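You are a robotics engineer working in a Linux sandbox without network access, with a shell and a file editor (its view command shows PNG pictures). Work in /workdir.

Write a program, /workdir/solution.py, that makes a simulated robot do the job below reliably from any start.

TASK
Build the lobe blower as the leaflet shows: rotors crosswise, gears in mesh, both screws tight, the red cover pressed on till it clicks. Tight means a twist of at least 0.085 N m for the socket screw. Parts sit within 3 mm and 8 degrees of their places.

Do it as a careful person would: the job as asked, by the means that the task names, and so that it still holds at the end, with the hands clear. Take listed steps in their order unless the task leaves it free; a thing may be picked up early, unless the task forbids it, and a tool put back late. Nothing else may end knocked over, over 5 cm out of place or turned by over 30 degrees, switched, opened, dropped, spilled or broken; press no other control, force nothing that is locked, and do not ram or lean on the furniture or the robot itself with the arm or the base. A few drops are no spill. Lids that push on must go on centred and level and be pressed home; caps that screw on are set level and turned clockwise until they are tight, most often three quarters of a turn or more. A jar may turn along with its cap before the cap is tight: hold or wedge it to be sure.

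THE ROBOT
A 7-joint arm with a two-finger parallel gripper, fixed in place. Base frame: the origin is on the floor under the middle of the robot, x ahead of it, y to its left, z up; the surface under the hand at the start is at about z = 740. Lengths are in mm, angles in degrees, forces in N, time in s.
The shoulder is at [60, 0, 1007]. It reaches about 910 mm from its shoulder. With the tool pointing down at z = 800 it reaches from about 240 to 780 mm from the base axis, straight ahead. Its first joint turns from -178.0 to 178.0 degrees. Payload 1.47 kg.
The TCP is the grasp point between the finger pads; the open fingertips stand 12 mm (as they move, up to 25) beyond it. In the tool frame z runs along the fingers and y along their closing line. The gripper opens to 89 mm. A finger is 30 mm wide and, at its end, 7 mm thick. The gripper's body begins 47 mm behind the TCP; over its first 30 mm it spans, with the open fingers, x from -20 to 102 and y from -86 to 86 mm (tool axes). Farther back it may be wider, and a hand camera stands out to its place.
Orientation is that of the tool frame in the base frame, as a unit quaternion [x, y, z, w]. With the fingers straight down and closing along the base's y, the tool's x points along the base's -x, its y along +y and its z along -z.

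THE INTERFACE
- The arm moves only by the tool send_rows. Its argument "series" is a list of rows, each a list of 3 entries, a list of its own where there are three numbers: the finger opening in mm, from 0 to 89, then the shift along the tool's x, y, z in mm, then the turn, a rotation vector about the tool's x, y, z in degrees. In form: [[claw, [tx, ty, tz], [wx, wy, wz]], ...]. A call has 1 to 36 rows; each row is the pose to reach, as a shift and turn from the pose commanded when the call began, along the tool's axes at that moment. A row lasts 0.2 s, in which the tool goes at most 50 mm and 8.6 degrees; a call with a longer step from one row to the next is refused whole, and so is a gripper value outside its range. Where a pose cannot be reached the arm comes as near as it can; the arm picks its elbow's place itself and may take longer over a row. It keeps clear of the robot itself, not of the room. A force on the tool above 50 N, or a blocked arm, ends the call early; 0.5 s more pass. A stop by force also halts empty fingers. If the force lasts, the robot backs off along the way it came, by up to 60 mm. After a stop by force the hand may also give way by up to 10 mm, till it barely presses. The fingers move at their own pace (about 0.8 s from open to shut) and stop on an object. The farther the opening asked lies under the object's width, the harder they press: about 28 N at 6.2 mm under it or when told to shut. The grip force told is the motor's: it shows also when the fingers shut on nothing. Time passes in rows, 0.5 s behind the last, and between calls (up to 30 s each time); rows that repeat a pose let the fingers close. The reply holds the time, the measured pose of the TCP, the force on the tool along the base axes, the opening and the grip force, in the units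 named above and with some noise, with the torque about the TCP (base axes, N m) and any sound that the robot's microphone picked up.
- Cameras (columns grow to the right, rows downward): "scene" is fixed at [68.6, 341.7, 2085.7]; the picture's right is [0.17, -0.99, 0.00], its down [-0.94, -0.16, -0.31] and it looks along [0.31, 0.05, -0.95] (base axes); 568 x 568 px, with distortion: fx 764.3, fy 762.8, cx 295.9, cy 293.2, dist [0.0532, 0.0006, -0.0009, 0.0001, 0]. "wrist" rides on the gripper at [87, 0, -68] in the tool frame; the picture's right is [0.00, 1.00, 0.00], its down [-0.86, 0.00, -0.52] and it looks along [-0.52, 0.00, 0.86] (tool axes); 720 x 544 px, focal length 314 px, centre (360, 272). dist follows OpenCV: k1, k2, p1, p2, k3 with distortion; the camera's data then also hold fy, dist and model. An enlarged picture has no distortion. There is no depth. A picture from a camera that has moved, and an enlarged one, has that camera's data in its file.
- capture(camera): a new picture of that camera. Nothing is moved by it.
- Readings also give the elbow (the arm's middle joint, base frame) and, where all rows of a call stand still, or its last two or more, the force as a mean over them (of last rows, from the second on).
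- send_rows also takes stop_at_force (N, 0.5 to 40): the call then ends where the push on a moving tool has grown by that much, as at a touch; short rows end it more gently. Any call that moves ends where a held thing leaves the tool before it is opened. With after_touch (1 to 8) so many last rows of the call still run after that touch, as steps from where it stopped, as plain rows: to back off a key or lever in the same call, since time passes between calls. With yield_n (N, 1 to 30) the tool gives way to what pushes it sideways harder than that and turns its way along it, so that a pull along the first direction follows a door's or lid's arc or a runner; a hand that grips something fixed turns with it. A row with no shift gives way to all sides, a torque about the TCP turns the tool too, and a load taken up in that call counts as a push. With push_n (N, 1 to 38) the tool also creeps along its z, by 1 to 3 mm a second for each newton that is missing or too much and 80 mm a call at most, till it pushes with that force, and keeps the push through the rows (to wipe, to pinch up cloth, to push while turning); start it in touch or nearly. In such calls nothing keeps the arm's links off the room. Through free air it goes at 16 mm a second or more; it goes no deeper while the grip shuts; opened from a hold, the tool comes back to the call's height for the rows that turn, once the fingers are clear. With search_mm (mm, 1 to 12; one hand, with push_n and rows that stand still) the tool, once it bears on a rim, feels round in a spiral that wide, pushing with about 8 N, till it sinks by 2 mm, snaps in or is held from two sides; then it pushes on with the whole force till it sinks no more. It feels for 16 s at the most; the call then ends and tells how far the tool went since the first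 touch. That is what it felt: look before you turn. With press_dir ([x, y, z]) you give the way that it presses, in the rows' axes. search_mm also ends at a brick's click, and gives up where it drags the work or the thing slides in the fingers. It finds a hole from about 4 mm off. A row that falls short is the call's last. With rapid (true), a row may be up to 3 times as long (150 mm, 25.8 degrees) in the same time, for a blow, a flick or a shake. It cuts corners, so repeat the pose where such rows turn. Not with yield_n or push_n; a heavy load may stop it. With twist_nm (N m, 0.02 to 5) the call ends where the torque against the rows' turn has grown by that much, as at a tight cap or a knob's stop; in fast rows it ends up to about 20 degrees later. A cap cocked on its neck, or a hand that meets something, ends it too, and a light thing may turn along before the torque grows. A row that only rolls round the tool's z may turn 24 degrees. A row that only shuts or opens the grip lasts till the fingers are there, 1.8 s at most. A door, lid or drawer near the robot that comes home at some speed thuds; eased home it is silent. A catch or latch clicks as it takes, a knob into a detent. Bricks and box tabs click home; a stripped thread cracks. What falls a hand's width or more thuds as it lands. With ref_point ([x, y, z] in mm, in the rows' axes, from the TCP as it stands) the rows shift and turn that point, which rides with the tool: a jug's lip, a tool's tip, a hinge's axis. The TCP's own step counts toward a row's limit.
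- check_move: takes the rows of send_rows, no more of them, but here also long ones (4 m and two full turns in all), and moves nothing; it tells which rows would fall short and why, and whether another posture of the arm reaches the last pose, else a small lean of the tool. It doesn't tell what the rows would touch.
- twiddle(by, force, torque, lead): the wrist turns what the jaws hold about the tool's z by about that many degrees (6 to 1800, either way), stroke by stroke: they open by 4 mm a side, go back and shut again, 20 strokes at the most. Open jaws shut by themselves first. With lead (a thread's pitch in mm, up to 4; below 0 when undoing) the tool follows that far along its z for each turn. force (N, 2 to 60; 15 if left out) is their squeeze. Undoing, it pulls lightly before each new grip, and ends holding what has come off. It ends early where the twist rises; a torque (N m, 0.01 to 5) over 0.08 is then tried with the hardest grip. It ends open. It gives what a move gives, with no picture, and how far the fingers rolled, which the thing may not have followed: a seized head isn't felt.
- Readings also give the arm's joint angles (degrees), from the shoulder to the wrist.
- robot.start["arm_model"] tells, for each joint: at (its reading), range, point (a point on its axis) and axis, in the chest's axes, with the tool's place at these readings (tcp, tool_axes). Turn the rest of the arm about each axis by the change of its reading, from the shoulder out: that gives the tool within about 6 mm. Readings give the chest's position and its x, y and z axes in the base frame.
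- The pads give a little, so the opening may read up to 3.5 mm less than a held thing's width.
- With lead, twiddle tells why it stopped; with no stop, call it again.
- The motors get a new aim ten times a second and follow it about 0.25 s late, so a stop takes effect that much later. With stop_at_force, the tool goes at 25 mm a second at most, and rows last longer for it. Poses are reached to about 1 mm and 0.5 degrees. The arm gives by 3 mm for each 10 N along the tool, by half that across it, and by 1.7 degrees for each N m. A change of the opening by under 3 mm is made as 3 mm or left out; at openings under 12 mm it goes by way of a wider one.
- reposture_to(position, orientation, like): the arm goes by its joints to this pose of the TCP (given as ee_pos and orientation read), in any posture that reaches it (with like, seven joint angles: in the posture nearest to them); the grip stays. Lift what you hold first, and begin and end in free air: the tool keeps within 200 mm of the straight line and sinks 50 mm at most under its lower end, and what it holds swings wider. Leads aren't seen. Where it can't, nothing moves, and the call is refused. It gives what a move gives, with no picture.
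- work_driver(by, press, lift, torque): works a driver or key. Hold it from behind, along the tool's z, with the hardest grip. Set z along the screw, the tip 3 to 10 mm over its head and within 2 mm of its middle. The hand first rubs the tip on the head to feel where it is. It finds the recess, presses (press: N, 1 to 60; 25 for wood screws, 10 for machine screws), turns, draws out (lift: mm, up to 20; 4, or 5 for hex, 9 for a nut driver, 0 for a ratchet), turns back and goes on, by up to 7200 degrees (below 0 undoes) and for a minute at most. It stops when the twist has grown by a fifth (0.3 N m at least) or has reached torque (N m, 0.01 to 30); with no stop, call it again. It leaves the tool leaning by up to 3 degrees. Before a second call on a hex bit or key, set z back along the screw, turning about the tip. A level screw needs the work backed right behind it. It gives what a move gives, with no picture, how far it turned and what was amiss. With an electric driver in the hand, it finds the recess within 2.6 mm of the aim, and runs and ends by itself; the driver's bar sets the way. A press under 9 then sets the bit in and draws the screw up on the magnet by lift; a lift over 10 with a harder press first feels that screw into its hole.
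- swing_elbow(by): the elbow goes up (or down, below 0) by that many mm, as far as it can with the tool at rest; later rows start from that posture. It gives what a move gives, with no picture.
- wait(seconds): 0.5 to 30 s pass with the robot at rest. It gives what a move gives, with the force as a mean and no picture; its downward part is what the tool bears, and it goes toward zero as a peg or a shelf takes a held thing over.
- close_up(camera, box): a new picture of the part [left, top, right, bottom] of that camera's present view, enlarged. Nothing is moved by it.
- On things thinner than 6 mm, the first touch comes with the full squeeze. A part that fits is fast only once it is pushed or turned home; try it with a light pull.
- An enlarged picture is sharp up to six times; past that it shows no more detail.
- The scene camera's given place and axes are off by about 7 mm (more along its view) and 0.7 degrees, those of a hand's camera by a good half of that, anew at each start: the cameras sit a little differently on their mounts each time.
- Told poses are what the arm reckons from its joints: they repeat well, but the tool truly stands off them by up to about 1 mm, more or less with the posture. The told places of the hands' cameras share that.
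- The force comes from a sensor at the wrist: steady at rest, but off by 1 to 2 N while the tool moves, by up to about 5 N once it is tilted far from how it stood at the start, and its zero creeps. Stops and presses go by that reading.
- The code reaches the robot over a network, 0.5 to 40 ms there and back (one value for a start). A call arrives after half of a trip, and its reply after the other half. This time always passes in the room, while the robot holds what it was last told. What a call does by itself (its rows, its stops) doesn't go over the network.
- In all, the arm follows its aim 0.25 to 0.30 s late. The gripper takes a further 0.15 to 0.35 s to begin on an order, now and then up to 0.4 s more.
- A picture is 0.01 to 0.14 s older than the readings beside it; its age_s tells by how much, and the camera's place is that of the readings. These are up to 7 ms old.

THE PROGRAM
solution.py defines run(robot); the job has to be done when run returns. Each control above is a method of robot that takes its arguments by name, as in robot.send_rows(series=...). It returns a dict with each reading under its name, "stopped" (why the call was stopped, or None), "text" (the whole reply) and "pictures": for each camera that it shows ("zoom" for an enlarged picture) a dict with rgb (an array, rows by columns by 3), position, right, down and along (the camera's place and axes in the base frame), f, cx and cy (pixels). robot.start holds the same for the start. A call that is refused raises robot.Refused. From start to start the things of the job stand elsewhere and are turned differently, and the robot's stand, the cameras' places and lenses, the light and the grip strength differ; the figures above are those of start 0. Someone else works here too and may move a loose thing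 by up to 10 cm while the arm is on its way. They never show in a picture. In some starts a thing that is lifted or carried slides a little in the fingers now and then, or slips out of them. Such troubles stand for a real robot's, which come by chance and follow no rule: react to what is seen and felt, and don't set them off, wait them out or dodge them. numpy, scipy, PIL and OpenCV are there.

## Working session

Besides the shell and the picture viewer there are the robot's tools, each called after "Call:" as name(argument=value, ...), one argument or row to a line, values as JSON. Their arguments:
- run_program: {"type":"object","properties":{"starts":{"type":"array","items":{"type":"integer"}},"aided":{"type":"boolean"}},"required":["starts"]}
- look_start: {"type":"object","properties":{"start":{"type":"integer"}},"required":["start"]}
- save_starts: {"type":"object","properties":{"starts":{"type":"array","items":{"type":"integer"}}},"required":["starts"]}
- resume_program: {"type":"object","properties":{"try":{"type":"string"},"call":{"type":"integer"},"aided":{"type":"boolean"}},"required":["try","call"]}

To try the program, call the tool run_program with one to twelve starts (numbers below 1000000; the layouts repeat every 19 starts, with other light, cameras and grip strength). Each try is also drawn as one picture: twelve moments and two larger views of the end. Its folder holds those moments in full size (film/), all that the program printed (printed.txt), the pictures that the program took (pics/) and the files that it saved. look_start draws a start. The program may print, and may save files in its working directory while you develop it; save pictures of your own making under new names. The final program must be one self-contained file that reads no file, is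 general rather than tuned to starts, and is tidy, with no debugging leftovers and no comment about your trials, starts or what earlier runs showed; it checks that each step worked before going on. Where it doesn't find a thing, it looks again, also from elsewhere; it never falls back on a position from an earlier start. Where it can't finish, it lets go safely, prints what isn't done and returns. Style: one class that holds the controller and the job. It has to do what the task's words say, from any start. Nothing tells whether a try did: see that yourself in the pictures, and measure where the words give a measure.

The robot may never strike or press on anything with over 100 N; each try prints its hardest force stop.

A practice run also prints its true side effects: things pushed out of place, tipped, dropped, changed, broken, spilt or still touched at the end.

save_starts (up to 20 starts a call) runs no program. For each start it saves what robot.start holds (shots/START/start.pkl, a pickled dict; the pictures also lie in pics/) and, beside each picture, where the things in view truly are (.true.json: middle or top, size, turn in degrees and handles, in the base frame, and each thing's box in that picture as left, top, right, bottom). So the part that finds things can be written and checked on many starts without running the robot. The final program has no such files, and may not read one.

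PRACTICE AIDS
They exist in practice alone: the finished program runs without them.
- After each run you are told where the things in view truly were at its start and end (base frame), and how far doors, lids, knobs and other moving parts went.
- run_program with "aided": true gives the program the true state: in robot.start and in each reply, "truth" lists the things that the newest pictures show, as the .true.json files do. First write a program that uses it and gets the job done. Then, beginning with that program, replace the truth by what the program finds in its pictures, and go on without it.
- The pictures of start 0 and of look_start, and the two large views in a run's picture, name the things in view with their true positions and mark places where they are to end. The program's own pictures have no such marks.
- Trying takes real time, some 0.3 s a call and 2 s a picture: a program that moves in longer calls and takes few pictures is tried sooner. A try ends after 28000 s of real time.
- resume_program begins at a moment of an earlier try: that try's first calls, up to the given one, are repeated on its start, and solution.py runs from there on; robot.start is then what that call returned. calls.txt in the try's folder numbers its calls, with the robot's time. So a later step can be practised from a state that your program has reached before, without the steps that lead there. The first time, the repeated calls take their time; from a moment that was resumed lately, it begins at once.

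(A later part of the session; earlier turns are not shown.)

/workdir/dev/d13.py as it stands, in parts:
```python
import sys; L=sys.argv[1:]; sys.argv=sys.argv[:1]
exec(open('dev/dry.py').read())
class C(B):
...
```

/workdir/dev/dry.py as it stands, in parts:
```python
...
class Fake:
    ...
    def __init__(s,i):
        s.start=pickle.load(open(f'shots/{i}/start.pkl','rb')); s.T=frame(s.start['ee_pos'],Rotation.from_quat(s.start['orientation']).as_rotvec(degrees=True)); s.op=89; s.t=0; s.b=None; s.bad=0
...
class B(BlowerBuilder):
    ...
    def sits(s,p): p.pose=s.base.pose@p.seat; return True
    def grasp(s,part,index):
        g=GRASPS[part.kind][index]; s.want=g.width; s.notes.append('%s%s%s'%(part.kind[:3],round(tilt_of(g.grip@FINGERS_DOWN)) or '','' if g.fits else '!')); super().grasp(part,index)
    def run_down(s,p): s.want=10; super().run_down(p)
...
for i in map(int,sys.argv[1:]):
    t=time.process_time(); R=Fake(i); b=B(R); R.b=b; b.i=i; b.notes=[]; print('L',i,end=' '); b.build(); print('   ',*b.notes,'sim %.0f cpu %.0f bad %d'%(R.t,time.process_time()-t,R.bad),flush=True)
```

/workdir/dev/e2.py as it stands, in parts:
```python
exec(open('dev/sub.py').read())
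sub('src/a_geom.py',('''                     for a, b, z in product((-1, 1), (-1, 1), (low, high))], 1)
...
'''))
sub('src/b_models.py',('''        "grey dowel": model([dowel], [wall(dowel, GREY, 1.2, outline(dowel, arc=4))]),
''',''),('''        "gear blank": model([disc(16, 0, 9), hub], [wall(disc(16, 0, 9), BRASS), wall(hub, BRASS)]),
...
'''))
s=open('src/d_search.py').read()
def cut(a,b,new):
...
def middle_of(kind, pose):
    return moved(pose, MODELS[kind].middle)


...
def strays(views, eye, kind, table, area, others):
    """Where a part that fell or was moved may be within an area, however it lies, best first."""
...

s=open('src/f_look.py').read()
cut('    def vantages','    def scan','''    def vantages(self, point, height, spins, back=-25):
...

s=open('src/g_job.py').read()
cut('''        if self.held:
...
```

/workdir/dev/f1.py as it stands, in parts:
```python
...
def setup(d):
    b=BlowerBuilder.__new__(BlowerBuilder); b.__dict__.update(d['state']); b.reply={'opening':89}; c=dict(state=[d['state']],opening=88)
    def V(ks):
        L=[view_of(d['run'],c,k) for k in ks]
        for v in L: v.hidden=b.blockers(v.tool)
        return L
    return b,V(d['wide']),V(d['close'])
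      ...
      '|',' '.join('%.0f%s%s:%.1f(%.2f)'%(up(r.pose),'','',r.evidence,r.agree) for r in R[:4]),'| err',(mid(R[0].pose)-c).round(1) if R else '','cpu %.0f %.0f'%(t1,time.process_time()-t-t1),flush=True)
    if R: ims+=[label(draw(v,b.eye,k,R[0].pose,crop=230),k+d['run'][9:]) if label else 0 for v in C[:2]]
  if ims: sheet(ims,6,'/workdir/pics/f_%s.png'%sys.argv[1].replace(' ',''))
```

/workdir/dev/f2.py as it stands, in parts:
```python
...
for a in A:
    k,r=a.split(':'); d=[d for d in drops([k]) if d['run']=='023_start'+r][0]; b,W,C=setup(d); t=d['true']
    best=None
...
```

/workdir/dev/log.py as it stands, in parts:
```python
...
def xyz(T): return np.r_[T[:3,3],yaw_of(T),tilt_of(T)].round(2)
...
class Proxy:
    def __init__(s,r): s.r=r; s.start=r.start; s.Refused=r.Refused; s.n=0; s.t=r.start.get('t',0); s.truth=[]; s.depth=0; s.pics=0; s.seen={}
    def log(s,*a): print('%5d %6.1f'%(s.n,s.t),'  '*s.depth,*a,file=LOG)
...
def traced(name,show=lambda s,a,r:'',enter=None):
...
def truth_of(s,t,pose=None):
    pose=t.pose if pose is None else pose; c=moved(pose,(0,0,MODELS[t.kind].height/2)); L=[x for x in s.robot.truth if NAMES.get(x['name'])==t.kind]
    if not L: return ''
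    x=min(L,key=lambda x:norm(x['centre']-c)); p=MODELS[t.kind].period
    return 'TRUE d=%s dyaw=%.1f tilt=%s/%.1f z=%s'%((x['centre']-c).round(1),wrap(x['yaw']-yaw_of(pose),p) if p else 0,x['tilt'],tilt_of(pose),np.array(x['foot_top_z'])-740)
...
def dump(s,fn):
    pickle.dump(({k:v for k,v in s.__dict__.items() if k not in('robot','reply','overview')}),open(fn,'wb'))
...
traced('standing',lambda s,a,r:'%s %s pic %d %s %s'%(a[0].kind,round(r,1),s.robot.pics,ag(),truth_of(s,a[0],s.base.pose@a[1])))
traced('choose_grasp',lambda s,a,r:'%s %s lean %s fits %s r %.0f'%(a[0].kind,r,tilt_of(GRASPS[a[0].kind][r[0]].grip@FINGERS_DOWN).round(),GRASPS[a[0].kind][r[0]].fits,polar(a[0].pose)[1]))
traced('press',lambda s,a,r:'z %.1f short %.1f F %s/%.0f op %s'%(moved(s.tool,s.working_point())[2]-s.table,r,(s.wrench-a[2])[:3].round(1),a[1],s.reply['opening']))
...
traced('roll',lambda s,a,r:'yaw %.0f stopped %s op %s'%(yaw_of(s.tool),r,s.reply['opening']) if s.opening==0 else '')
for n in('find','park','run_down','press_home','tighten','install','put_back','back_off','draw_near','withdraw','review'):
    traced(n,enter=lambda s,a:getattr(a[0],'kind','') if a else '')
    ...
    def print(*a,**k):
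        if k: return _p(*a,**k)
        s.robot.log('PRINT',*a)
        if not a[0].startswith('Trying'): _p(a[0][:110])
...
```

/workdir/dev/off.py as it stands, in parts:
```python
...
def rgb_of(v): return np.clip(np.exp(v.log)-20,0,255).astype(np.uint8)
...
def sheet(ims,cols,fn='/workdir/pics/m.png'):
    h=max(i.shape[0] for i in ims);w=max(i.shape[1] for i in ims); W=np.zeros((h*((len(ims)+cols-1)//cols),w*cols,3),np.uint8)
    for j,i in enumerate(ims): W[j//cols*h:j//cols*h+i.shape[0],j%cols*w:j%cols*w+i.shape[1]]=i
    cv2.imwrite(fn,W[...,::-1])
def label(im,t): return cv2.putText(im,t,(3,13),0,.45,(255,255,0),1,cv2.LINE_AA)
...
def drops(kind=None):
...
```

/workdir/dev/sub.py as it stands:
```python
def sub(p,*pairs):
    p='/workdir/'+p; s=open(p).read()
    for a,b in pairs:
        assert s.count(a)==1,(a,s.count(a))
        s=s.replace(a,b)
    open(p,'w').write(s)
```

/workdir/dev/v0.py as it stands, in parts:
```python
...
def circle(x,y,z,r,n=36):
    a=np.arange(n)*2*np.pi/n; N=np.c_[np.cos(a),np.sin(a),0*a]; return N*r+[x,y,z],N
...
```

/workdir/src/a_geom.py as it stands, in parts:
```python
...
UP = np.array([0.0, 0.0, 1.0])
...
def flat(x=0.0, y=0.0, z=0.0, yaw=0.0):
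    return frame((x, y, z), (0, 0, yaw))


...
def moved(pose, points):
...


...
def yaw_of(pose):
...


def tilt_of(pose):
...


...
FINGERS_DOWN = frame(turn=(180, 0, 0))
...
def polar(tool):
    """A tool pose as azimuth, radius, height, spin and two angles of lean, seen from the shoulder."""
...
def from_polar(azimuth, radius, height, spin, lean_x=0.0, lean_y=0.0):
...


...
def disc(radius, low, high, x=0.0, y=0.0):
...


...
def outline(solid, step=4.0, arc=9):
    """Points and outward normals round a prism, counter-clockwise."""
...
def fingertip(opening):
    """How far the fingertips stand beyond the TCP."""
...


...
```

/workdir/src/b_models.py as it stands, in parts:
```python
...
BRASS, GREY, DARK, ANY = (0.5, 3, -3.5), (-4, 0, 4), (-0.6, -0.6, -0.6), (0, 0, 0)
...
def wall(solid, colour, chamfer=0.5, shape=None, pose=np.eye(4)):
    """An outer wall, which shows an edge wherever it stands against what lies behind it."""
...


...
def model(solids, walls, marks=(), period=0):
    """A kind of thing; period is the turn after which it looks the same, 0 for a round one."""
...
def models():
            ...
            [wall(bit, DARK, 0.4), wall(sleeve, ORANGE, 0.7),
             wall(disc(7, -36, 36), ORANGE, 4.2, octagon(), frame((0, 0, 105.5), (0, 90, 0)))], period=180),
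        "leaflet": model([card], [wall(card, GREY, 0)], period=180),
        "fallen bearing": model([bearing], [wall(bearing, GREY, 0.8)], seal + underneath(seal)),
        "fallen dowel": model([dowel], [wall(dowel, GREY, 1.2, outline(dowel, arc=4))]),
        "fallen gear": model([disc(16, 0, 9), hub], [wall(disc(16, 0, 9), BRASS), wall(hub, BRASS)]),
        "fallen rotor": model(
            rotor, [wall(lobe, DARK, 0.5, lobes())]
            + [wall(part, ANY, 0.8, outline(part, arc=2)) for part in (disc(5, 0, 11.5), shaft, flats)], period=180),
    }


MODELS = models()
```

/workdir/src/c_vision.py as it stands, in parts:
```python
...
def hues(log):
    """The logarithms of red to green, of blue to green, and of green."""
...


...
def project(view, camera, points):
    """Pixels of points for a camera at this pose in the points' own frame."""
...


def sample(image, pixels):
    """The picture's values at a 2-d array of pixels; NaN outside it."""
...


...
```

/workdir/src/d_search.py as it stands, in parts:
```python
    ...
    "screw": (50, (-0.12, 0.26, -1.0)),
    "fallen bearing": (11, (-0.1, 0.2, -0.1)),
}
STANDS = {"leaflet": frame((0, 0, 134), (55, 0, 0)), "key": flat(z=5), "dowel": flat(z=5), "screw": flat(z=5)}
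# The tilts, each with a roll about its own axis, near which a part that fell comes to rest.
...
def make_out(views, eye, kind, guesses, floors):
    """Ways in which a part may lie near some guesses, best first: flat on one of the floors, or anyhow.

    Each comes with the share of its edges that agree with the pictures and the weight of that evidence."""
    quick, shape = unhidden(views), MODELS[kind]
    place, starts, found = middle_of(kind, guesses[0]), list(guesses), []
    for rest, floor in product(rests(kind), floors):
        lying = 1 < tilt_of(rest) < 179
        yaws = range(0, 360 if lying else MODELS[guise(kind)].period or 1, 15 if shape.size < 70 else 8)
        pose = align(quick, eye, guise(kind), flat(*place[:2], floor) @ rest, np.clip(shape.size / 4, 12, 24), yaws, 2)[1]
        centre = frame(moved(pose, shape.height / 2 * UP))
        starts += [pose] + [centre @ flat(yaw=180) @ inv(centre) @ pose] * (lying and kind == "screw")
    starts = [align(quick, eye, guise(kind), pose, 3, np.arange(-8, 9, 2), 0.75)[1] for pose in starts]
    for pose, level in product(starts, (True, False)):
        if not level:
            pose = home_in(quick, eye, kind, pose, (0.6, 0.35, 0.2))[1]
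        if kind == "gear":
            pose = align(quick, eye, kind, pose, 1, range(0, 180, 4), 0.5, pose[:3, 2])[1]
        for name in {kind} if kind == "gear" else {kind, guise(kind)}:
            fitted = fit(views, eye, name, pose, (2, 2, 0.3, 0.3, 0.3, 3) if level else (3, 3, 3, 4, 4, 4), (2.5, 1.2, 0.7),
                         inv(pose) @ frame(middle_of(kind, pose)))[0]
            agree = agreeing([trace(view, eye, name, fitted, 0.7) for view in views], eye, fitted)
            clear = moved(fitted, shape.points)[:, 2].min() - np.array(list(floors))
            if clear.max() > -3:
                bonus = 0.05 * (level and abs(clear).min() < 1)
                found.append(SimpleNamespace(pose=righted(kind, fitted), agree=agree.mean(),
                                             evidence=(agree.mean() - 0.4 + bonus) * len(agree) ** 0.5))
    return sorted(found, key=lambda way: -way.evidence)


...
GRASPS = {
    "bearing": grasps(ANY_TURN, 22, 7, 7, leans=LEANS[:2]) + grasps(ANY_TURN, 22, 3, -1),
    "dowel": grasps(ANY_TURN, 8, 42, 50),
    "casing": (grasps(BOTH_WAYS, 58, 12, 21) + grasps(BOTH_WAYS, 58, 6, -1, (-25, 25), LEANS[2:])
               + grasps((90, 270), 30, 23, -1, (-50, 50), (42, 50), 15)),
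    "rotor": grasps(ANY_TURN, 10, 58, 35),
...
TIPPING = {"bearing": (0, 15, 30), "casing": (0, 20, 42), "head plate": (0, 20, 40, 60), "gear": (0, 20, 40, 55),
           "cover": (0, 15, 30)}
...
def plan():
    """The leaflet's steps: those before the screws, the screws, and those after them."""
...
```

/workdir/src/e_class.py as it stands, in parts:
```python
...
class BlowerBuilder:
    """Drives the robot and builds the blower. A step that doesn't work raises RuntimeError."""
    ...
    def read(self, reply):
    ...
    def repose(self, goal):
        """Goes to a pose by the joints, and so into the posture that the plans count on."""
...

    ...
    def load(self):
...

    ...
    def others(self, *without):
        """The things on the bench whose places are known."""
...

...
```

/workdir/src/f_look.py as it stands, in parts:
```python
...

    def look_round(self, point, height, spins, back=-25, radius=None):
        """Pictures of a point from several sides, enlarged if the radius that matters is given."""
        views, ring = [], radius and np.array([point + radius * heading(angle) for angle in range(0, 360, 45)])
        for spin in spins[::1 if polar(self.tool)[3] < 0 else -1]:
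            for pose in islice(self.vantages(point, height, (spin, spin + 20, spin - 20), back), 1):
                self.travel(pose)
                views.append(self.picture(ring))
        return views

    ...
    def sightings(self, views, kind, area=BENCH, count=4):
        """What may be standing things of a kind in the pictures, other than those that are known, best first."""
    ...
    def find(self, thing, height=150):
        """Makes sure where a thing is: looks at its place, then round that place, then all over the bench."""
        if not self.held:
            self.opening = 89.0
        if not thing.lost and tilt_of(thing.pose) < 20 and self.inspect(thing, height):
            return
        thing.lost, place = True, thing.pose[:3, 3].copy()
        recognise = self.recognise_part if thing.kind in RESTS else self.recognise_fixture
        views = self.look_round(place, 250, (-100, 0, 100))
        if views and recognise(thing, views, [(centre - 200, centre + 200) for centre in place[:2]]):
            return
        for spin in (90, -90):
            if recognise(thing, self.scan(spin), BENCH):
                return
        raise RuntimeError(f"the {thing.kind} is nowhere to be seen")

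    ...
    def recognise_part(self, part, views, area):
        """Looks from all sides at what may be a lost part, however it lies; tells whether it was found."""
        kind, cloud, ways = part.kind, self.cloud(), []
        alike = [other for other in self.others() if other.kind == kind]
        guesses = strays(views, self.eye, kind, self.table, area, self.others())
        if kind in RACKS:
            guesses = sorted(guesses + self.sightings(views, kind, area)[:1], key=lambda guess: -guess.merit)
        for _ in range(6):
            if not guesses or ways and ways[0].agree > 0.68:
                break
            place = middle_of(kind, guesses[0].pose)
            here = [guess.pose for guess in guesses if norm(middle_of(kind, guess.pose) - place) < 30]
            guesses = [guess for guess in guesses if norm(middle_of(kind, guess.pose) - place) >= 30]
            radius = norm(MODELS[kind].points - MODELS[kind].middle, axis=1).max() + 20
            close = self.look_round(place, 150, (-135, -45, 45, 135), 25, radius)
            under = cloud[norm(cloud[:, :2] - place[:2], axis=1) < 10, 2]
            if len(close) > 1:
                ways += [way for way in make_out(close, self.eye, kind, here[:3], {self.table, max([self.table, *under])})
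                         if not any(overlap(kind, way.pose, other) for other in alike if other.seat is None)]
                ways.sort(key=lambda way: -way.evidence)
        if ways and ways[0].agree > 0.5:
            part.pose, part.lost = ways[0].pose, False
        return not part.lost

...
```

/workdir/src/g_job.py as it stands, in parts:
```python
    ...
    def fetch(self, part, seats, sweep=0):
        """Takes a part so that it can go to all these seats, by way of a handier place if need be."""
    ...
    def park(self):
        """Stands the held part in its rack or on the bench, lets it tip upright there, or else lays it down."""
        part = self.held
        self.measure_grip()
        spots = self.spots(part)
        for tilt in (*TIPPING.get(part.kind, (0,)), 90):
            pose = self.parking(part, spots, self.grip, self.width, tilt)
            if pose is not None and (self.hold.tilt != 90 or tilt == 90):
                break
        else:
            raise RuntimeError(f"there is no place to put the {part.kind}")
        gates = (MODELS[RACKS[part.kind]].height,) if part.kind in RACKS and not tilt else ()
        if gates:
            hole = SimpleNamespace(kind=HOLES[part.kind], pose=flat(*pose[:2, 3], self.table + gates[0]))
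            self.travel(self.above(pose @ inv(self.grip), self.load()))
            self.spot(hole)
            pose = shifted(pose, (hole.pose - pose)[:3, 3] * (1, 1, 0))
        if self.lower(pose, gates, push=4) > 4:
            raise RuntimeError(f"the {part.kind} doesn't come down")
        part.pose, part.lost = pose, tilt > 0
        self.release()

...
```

```bash
cd /workdir; python3 - <<'E'
exec(open('dev/sub.py').read())
sub('src/d_search.py',('''        starts += [pose] + [centre @ flat(yaw=180) @ inv(centre) @ pose] * (lying and kind == "screw")
''','''        starts += [pose, centre @ flat(yaw=180) @ inv(centre) @ pose] if lying and kind == "screw" else [pose]
'''))
sub('src/g_job.py',('''        for tilt in (*TIPPING.get(part.kind, (0,)), 90):
''','''        for tilt in (90,) if self.hold.tilt == 90 else (*TIPPING.get(part.kind, (0,)), 90):
'''),(''' and (self.hold.tilt != 90 or tilt == 90):''',':'))
E
(timeout 570 python3 dev/f1.py screw bearing > /tmp/a.txt 2>&1 &  timeout 570 python3 dev/f1.py dowel rotor > /tmp/b.txt 2>&1; wait); sort /tmp/a.txt /tmp/b.txt
```

```text
bearing 0 true tilt 0 rank 0 merit 0.32/0.31 | 0:10.6(0.90) 0:10.5(0.90) 0:10.1(0.88) 0:10.1(0.88) | err [ 0.5 -0.2  0.7] cpu 5 4
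bearing 1 true tilt 90 rank None merit 0.00/0.26 |  | err  cpu 5 0
bearing 12 true tilt 180 rank 0 merit 0.34/0.32 | 0:9.6(0.85) 0:9.5(0.84) 8:8.8(0.86) 9:8.3(0.84) | err [-0.1  0.1  0.3] cpu 6 4
bearing 13 true tilt 90 rank 0 merit 0.59/0.20 | 90:5.2(0.86) 90:5.2(0.86) 90:5.0(0.84) 90:5.0(0.84) | err [-0.4  1.2  0.1] cpu 6 4
bearing 3 true tilt 0 rank 1 merit 0.25/0.27 | 0:9.8(0.86) 0:9.6(0.85) 0:9.6(0.85) 0:9.5(0.84) | err [-0.2 -0.2  0.1] cpu 5 4
bearing 4 true tilt 90 rank 0 merit 0.50/0.32 | 90:4.4(0.71) 88:3.9(0.72) 90:3.9(0.67) 90:3.8(0.71) | err [-0.2 -0.5 -0.8] cpu 5 4
bearing 5 true tilt 0 rank 0 merit 0.33/0.31 | 0:11.2(0.94) 0:11.2(0.94) 1:10.4(0.95) 1:10.3(0.94) | err [0.3 0.  0.6] cpu 5 4
bearing 7 true tilt 0 rank 1 merit 0.35/0.38 | 0:10.8(0.92) 0:10.8(0.92) 0:10.3(0.89) 0:10.2(0.89) | err [ 0.3 -0.2 -0.2] cpu 5 4
bearing 8 true tilt 0 rank 3 merit 0.22/0.24 | 0:10.2(0.89) 0:9.4(0.89) 0:9.2(0.88) 0:8.0(0.77) | err [ 0.4  0.3 -0.1] cpu 5 7
dowel 0 true tilt 90 rank 0 merit 0.73/0.48 | 90:5.6(0.70) 90:4.8(0.65) 90:4.2(0.66) 89:4.2(0.66) | err [ 0.5 -0.2 -0.2] cpu 8 6
dowel 12 true tilt 90 rank 0 merit 0.67/0.43 | 90:7.7(0.82) 90:6.9(0.83) 90:6.9(0.82) 90:6.9(0.82) | err [ 0.4  0.2 -0.7] cpu 8 6
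dowel 13 true tilt 90 rank 0 merit 0.70/0.38 | 90:8.7(0.89) 90:8.7(0.89) 90:8.2(0.91) 90:8.1(0.90) | err [-0.6  0.8  0.3] cpu 8 6
dowel 2 true tilt 111 rank 0 merit 0.38/0.30 | 69:8.3(0.89) 69:8.3(0.89) 69:7.9(0.86) 69:7.9(0.86) | err [ 0.4  0.4 -0.3] cpu 7 11
dowel 3 true tilt 0 rank None merit 0.00/0.30 |  | err  cpu 7 0
dowel 4 true tilt 90 rank 0 merit 0.78/0.33 | 90:3.1(0.56) 90:2.9(0.55) 90:2.9(0.58) 90:2.9(0.58) | err [-0.6 -0.4 -0.6] cpu 8 6
dowel 5 true tilt 90 rank 0 merit 0.78/0.44 | 90:5.9(0.72) 88:5.6(0.75) 82:3.9(0.59) 85:2.9(0.53) | err [ 0.3 -0.5 -0.8] cpu 8 6
rotor 0 true tilt 90 rank 0 merit 0.39/0.29 | 90:2.7(0.52) 94:2.4(0.51) 91:2.1(0.49) 93:0.0(0.40) | err [-0.5 -0.8 -0.8] cpu 34 23
rotor 1 true tilt 90 rank 0 merit 0.61/0.27 | 90:7.0(0.68) 90:6.3(0.63) 90:5.8(0.67) 90:5.7(0.67) | err [ 0.2 -0.2  0.3] cpu 35 22
rotor 12 true tilt 90 rank 0 merit 0.36/0.29 | 91:6.3(0.65) 91:5.9(0.61) 91:5.6(0.66) 91:5.4(0.66) | err [ 0.6 -0.6  0.3] cpu 32 37
rotor 13 true tilt 79 rank 0 merit 0.44/0.29 | 79:6.1(0.69) 79:5.5(0.63) 88:2.6(0.48) 89:1.5(0.43) | err [-0.2  1.4 -0.4] cpu 33 22
rotor 2 true tilt 90 rank 0 merit 0.47/0.30 | 91:7.9(0.71) 91:7.9(0.71) 90:7.3(0.70) 90:7.1(0.70) | err [0.7 0.4 0.1] cpu 32 38
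rotor 3 true tilt 90 rank 0 merit 0.53/0.36 | 90:5.7(0.62) 90:5.7(0.62) 91:5.3(0.65) 91:5.2(0.64) | err [ 0.8  0.2 -0.7] cpu 34 24
rotor 4 true tilt 90 rank 0 merit 0.59/0.50 | 90:8.2(0.71) 90:7.3(0.69) 91:7.1(0.71) 91:6.8(0.70) | err [-0.6 -0.3 -0.7] cpu 32 21
rotor 5 true tilt 90 rank None merit 0.00/0.72 |  | err  cpu 32 0
screw 0 true tilt 87 rank 4 merit 0.44/0.61 | 87:5.0(0.67) 87:4.7(0.65) 88:4.7(0.65) 87:4.5(0.64) | err [ 0.2 -0.  -0.3] cpu 20 24
screw 12 true tilt 87 rank None merit 0.00/0.48 |  | err  cpu 21 0
screw 13 true tilt 87 rank 4 merit 0.38/0.60 | 87:5.2(0.69) 86:5.1(0.69) 86:5.0(0.68) 88:3.3(0.53) | err [ 0.1  1.  -0.2] cpu 22 12
screw 2 true tilt 87 rank 1 merit 0.47/0.77 | 86:7.2(0.80) 87:7.1(0.79) 87:7.1(0.79) 115:3.3(0.53) | err [ 0.4  0.6 -0.5] cpu 21 10
screw 3 true tilt 88 rank 2 merit 0.46/0.57 | 87:5.0(0.62) 87:4.9(0.62) 86:4.3(0.64) 86:4.1(0.62) | err [ 0.1 -0.4 -0.8] cpu 21 22
screw 4 true tilt 87 rank 0 merit 0.60/0.32 | 86:6.5(0.77) 86:6.3(0.75) 86:6.2(0.75) 87:5.9(0.73) | err [ 0.3 -0.1 -0.6] cpu 21 22
screw 5 true tilt 87 rank 0 merit 0.46/0.43 | 88:5.7(0.67) 86:4.4(0.65) 86:4.4(0.65) 86:4.3(0.65) | err [ 0.3 -0.7 -0.7] cpu 19 22
screw 7 true tilt 87 rank 0 merit 0.41/0.36 | 87:5.5(0.71) 88:5.4(0.66) 87:5.0(0.69) 88:1.7(0.45) | err [ 0.2 -0.1 -0.6] cpu 20 22
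screw 8 true tilt 87 rank 0 merit 0.42/0.33 | 87:6.2(0.73) 87:6.2(0.72) 87:5.3(0.72) 87:5.3(0.72) | err [ 0.   0.6 -0.7] cpu 20 24
```

```bash
cd /workdir; cat > dev/f3.py <<'E'
import sys; A=sys.argv[1:]; __name__='x'
exec(open('dev/f1.py').read()); ims=[]
for a in A:
    k,r=a.split(':'); d=[d for d in drops([k]) if d['run']=='023_start'+r][0]; b,W,C=setup(d); area=[(c-200,c+200) for c in d['place'][:2]]
    S=strays(W,b.eye,k,b.table,area,b.others()); P=[]
    for s in S:
        if all(norm(middle_of(k,s.pose)-middle_of(k,p.pose))>30 for p in P): P.append(s)
    for v in W[:2]:
        im=cv2.resize(rgb_of(v),None,fx=1,fy=1); cam=v.tool@b.eye
        for i,s in enumerate(P[:6]):
            uv=project(v,cam,moved(s.pose,[(0,0,0),(0,0,MODELS[k].height)])).astype(int).clip(-999,1999); cv2.line(im,tuple(uv[0]),tuple(uv[1]),(0,255,0),1); cv2.putText(im,'%d:%.2f'%(i,s.merit),tuple(uv[1]+5),0,.5,(255,0,255),2)
        cv2.circle(im,tuple(project(v,cam,d['centre']).astype(int).clip(-999,1999)),25,(255,0,0),1); ims.append(label(im,a))
sheet(ims,2); print('ok')
E
python3 dev/f3.py screw:0 screw:12 screw:13
```

```text
ok
```

View /workdir/pics/m.png

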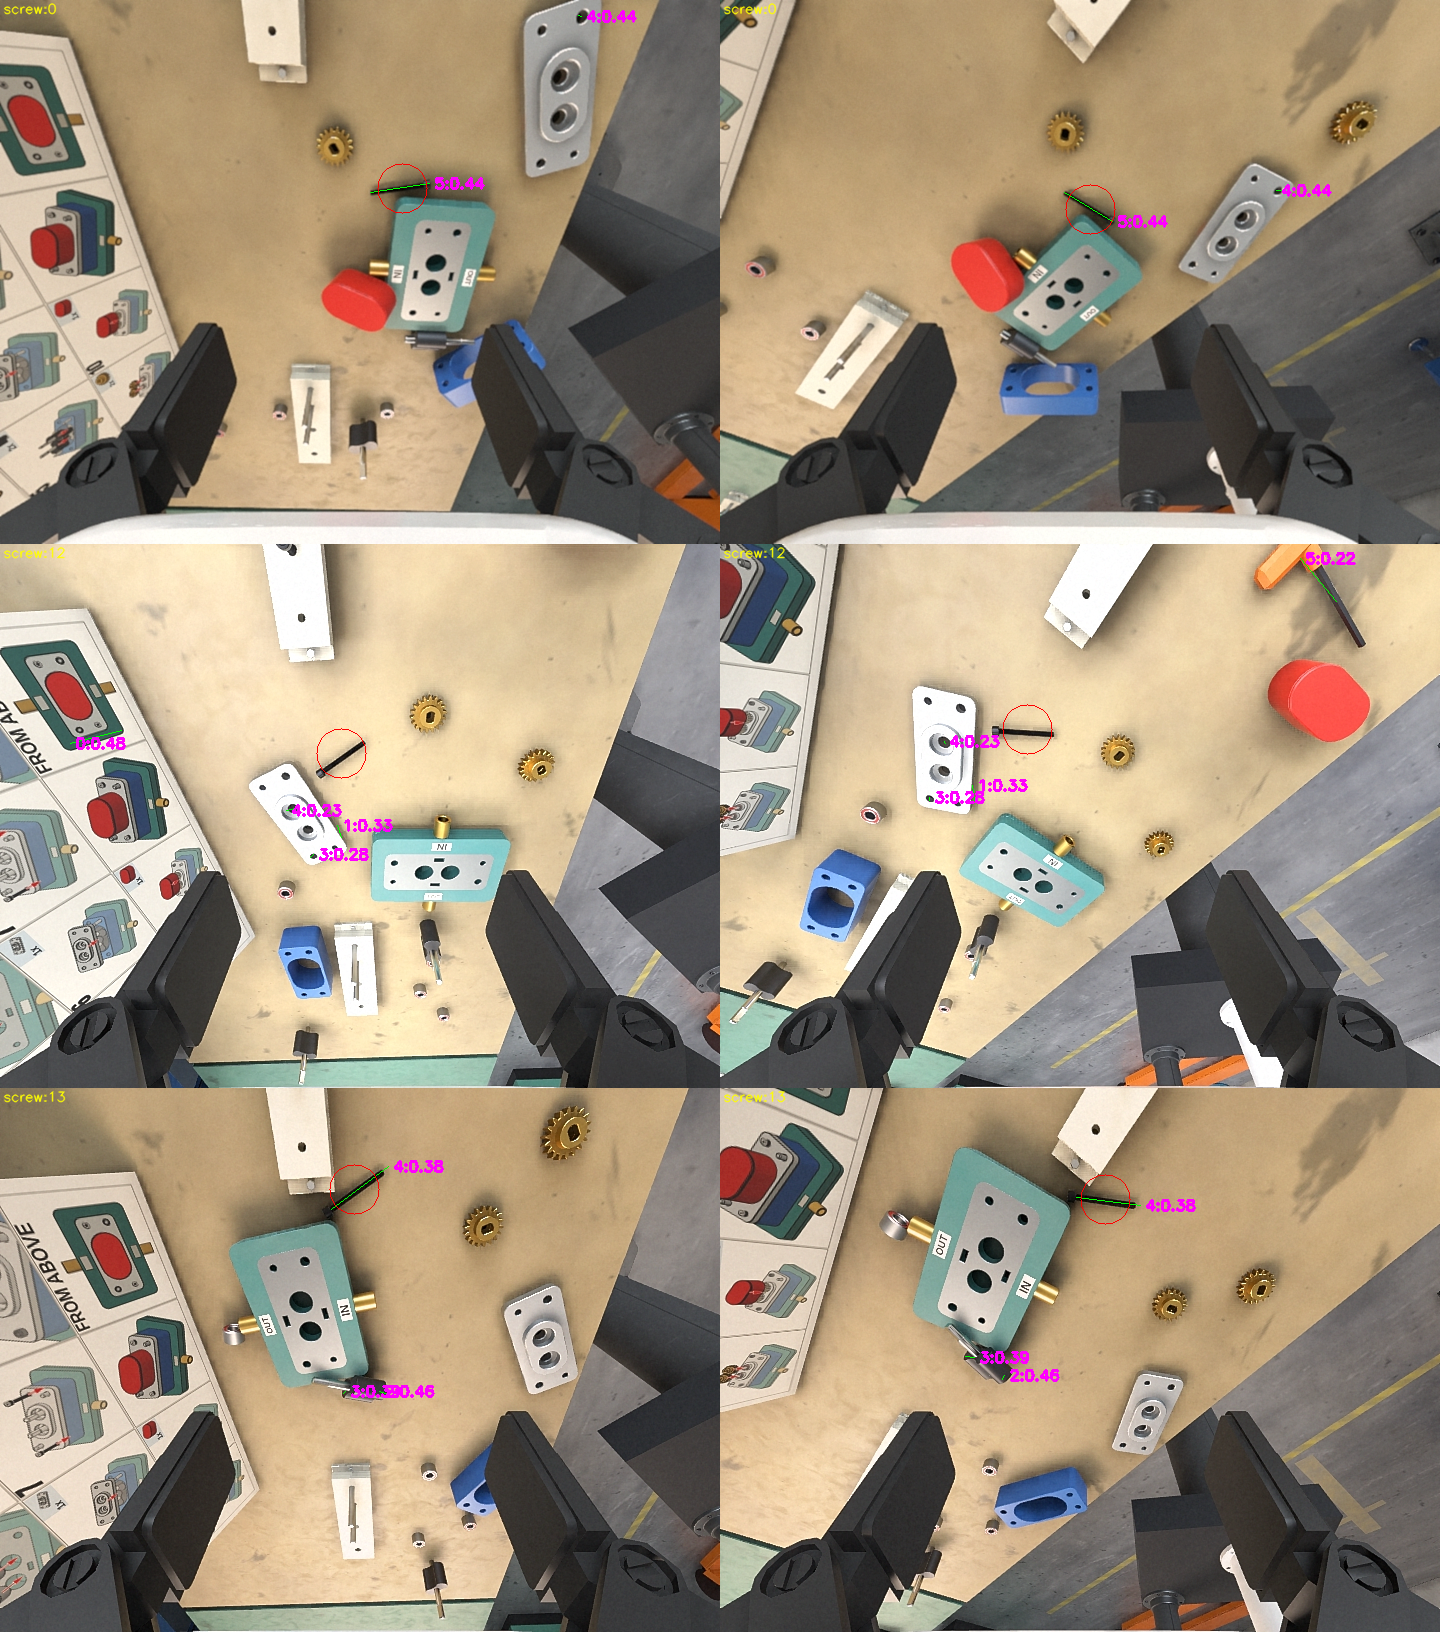

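```bash
cd /workdir; python3 - <<'E'
__name__='x'
exec(open('dev/f1.py').read())
for d in drops(['screw','dowel','bearing']):
    if d['true']['tilt']<80: continue
    b,W,C=setup(d); c=np.array(d['true']['centre'])
    print(d['kind'],d['run'][9:],[(hues(sample(v.log,project(v,v.tool@b.eye,c[None,None])))[0,0]-v.bench).round(2).tolist() for v in W])
E
```

```text
screw 0 [[-0.03999999910593033, 0.15000000596046448, -1.7999999523162842], [0.0, 0.18000000715255737, -1.9600000381469727], [-0.029999999329447746, 0.23999999463558197, -1.850000023841858]]
dowel 0 [[-0.10999999940395355, 0.23000000417232513, 0.019999999552965164], [-0.10999999940395355, 0.23000000417232513, -0.09000000357627869], [-0.11999999731779099, 0.23000000417232513, -0.019999999552965164]]
bearing 1 [[-0.05000000074505806, 0.20000000298023224, -1.2100000381469727], [nan, nan, nan], [nan, nan, nan]]
screw 12 [[-0.10000000149011612, 0.1899999976158142, -1.5], [-0.03999999910593033, 0.18000000715255737, -1.7599999904632568], [-0.07000000029802322, 0.2199999988079071, -1.600000023841858]]
dowel 12 [[-0.11999999731779099, 0.20999999344348907, -0.15000000596046448], [-0.10000000149011612, 0.20999999344348907, -0.07999999821186066], [-0.11999999731779099, 0.20000000298023224, -0.12999999523162842]]
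bearing 12 [[0.009999999776482582, 0.10999999940395355, -1.4800000190734863], [-0.0, 0.10000000149011612, -1.2100000381469727], [0.019999999552965164, 0.05999999865889549, -1.159999966621399]]
bearing 13 [[-0.10999999940395355, 0.23999999463558197, -0.07999999821186066], [nan, nan, nan], [-0.14000000059604645, 0.23999999463558197, -0.20000000298023224]]
screw 13 [[-0.12999999523162842, 0.20999999344348907, -1.649999976158142], [-0.07000000029802322, 0.20999999344348907, -1.5299999713897705], [-0.07999999821186066, 0.18000000715255737, -1.5499999523162842]]
dowel 13 [[-0.12999999523162842, 0.23000000417232513, -0.25999999046325684], [-0.15000000596046448, 0.2199999988079071, -0.23999999463558197], [-0.1599999964237213, 0.23999999463558197, -0.09000000357627869]]
dowel 2 [[-0.11999999731779099, 0.25, -0.30000001192092896], [-0.14000000059604645, 0.25, -0.2199999988079071], [-0.10000000149011612, 0.23000000417232513, -0.10999999940395355]]
screw 2 [[-0.12999999523162842, 0.20999999344348907, -1.340000033378601], [-0.10000000149011612, 0.2199999988079071, -1.3700000047683716], [-0.09000000357627869, 0.17000000178813934, -1.25]]
screw 3 [[-0.07000000029802322, 0.17000000178813934, -1.3200000524520874], [-0.07999999821186066, 0.1899999976158142, -1.2799999713897705], [-0.07000000029802322, 0.17000000178813934, -1.4600000381469727]]
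dowel 4 [[-0.10999999940395355, 0.25999999046325684, 0.25999999046325684], [-0.11999999731779099, 0.23999999463558197, 0.14000000059604645], [-0.12999999523162842, 0.2800000011920929, -0.14000000059604645]]
bearing 4 [[-0.10999999940395355, 0.23000000417232513, 0.10000000149011612], [-0.11999999731779099, 0.23000000417232513, 0.03999999910593033], [-0.10000000149011612, 0.20999999344348907, -0.009999999776482582]]
screw 4 [[-0.11999999731779099, 0.23000000417232513, -1.0299999713897705], [-0.11999999731779099, 0.20000000298023224, -1.2300000190734863], [-0.07000000029802322, 0.20999999344348907, -1.2200000286102295]]
dowel 5 [[-0.10000000149011612, 0.23000000417232513, 0.07999999821186066], [-0.10999999940395355, 0.23000000417232513, 0.10000000149011612], [-0.10000000149011612, 0.20999999344348907, 0.029999999329447746]]
screw 5 [[-0.10000000149011612, 0.18000000715255737, -1.6100000143051147], [-0.07999999821186066, 0.1899999976158142, -1.6399999856948853], [-0.019999999552965164, 0.15000000596046448, -1.7599999904632568]]
screw 7 [[-0.2199999988079071, 0.27000001072883606, -1.2999999523162842], [-0.41999998688697815, 0.23000000417232513, -0.699999988079071], [-0.47999998927116394, 0.18000000715255737, -0.019999999552965164]]
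dowel 8 [[-0.12999999523162842, 0.23000000417232513, 0.11999999731779099], [-0.11999999731779099, 0.23000000417232513, 0.05000000074505806], [-0.10999999940395355, 0.23999999463558197, 0.10999999940395355]]
screw 8 [[-0.10000000149011612, 0.20999999344348907, -1.6200000047683716], [-0.10999999940395355, 0.27000001072883606, -1.5199999809265137], [-0.14000000059604645, 0.25, -1.649999976158142]]
```

```bash
cd /workdir; python3 - <<'E'
exec(open('dev/sub.py').read())
sub('src/d_search.py',('''    "fallen bearing": (11, (-0.1, 0.2, -0.1)),
''','''    "fallen bearing": (11, (-0.1, 0.2, -0.1)),
    "fallen screw": (4, (-0.09, 0.2, -1.45)),
'''))
sub('src/b_models.py',('''            + [wall(part, ANY, 0.8, outline(part, arc=2)) for part in (disc(5, 0, 11.5), shaft, flats)], period=180),
''','''            + [wall(part, ANY, 0.8, outline(part, arc=2)) for part in (disc(5, 0, 11.5), shaft, flats)], period=180),
        "fallen screw": model([shank, head], [wall(part, DARK, 0.5, outline(part, arc=4)) for part in (shank, head)]),
'''))
sub('src/f_look.py',('self.look_round(place, 250, (-100, 0, 100))','self.look_round(place, 250, (-100, 0, 100), 50)'),
('''            guesses = sorted(guesses + self.sightings(views, kind, area)[:1], key=lambda guess: -guess.merit)
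''','''            guesses += self.sightings(views, kind, area)[:1]
        guesses.sort(key=lambda guess: min(norm((guess.pose - part.pose)[:2, 3]), 250) / 1500 - guess.merit)
'''),('def look_round(self, point, height, spins, back=-25, radius=None)','def look_round(self, point, height, spins, back, radius=None)'))
s=open('dev/f1.py').read()
s=s.replace("    if R: ims+=","    if R: pickle.dump(R[0].pose,open('/tmp/pose_%s_%s.pkl'%(k,d['run'][9:]),'wb'))\n    if R: ims+=")
open('dev/f1.py','w').write(s)
E
cat > dev/rdry.py <<'E'
"""kinematic dry run of rescues: python3 dev/rdry.py kind..."""
import sys; A=sys.argv[1:]; sys.argv=sys.argv[:1]
exec(open('dev/dry.py').read())
class C(B):
    def find(s,p,h=0):
        s.notes.append('find'); t=tilt_of(p.pose)
        if t<65: m=middle_of(p.kind,p.pose); p.pose=flat(*m[:2],s.table,yaw_of(p.pose))
        p.lost=False
    def park(s):
        p=s.held; BlowerBuilder.park(s); s.notes.append('park(t%.0f lean%.0f)'%(tilt_of(p.pose),180-tilt_of(p.pose@inv(s.grip))))
    def grasp(s,part,g):
        s.want=g.width; s.notes.append('%s%s'%(g.name,'' if g.fits else '!%d c%.0f'%(g.tilt,g.cost))); BlowerBuilder.grasp(s,part,g)
for d in drops(A):
    k=d['kind']; f='/tmp/pose_%s_%s.pkl'%(k,d['run'][9:])
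    if not os.path.exists(f): continue
    pose=pickle.load(open(f,'rb'))
    if tilt_of(pose)<3 and pose[2,3]<745: continue
    R=Fake(0); b=C(R); R.b=b; st=dict(d['state']); st.pop('fitting'); b.__dict__.update(st); b.notes=[]; b.want=10; b.repose(from_polar(0,500,1080,90)); part=b.things[d['index']]; part.pose=pose; part.lost=False; t=time.process_time()
    seat=b.base.pose@[s for g in plan() for s in g if s.kind==k][0].drop if k!='key' else part.home
    try: b.fetch(part,[seat]); r='ok'
    except RuntimeError as e: r='FAIL %s'%e
    print(k,d['run'][9:],'tilt %.0f r %.0f'%(tilt_of(pose),polar(pose)[1]),r,*b.notes,'cpu %.0f bad %d'%(time.process_time()-t,R.bad),flush=True)
E
python3 - <<'E'
import re
s=open('/workdir/dev/dry.py').read()
s=s.replace("""    def grasp(s,part,index):
        g=GRASPS[part.kind][index]; s.want""","""    def grasp(s,part,g):
        s.want""").replace("super().grasp(part,index)","super().grasp(part,g)")
open('/workdir/dev/dry.py','w').write(s)
s=open('/workdir/dev/log.py').read()
s=s.replace("""'%s %s lean %s fits %s r %.0f'%(a[0].kind,r,tilt_of(GRASPS[a[0].kind][r[0]].grip@FINGERS_DOWN).round(),GRASPS[a[0].kind][r[0]].fits,polar(a[0].pose)[1])""","""'%s %s op %s fits %s tilt %s pinch %s r %.0f'%(a[0].kind,r[0].name,r[1],r[0].fits,r[0].tilt,r[0].pinch-fingertip(r[0].width)*UP,polar(a[0].pose)[1])""")
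s=s.replace("for n in('find','park',","""traced('recognise_part',lambda s,a,r:'%s %s %s %s'%(a[0].kind,r,xyz(a[0].pose),truth_of(s,a[0])))
_mo=make_out
def make_out(views,eye,kind,guesses,floors):
    r=_mo(views,eye,kind,guesses,floors); ME[0].log('make_out',len(views),'pic',ME[0].pics,middle_of(kind,guesses[0]).round(),' '.join('%.0f:%.1f(%.2f)'%(tilt_of(w.pose),w.evidence,w.agree) for w in r[:3])); return r
ME=[]
for n in('find','put_away','park',""").replace("    def __init__(s,r): s.r=r;","    def __init__(s,r): ME.append(s); s.r=r;")
open('/workdir/dev/log.py','w').write(s)
E
(timeout 1500 python3 dev/f1.py screw bearing cover gear "head plate" > /tmp/a.txt 2>&1 &  timeout 1500 python3 dev/f1.py dowel rotor key casing > /tmp/b.txt 2>&1; wait); grep -h -e ^screw -e ^key -e ^dowel /tmp/a.txt /tmp/b.txt | sort | cut -c1-150
```

```text
Still running in the background as job /tmp/bash_jobs.1000/1949abf41353 (pid 6696).
```

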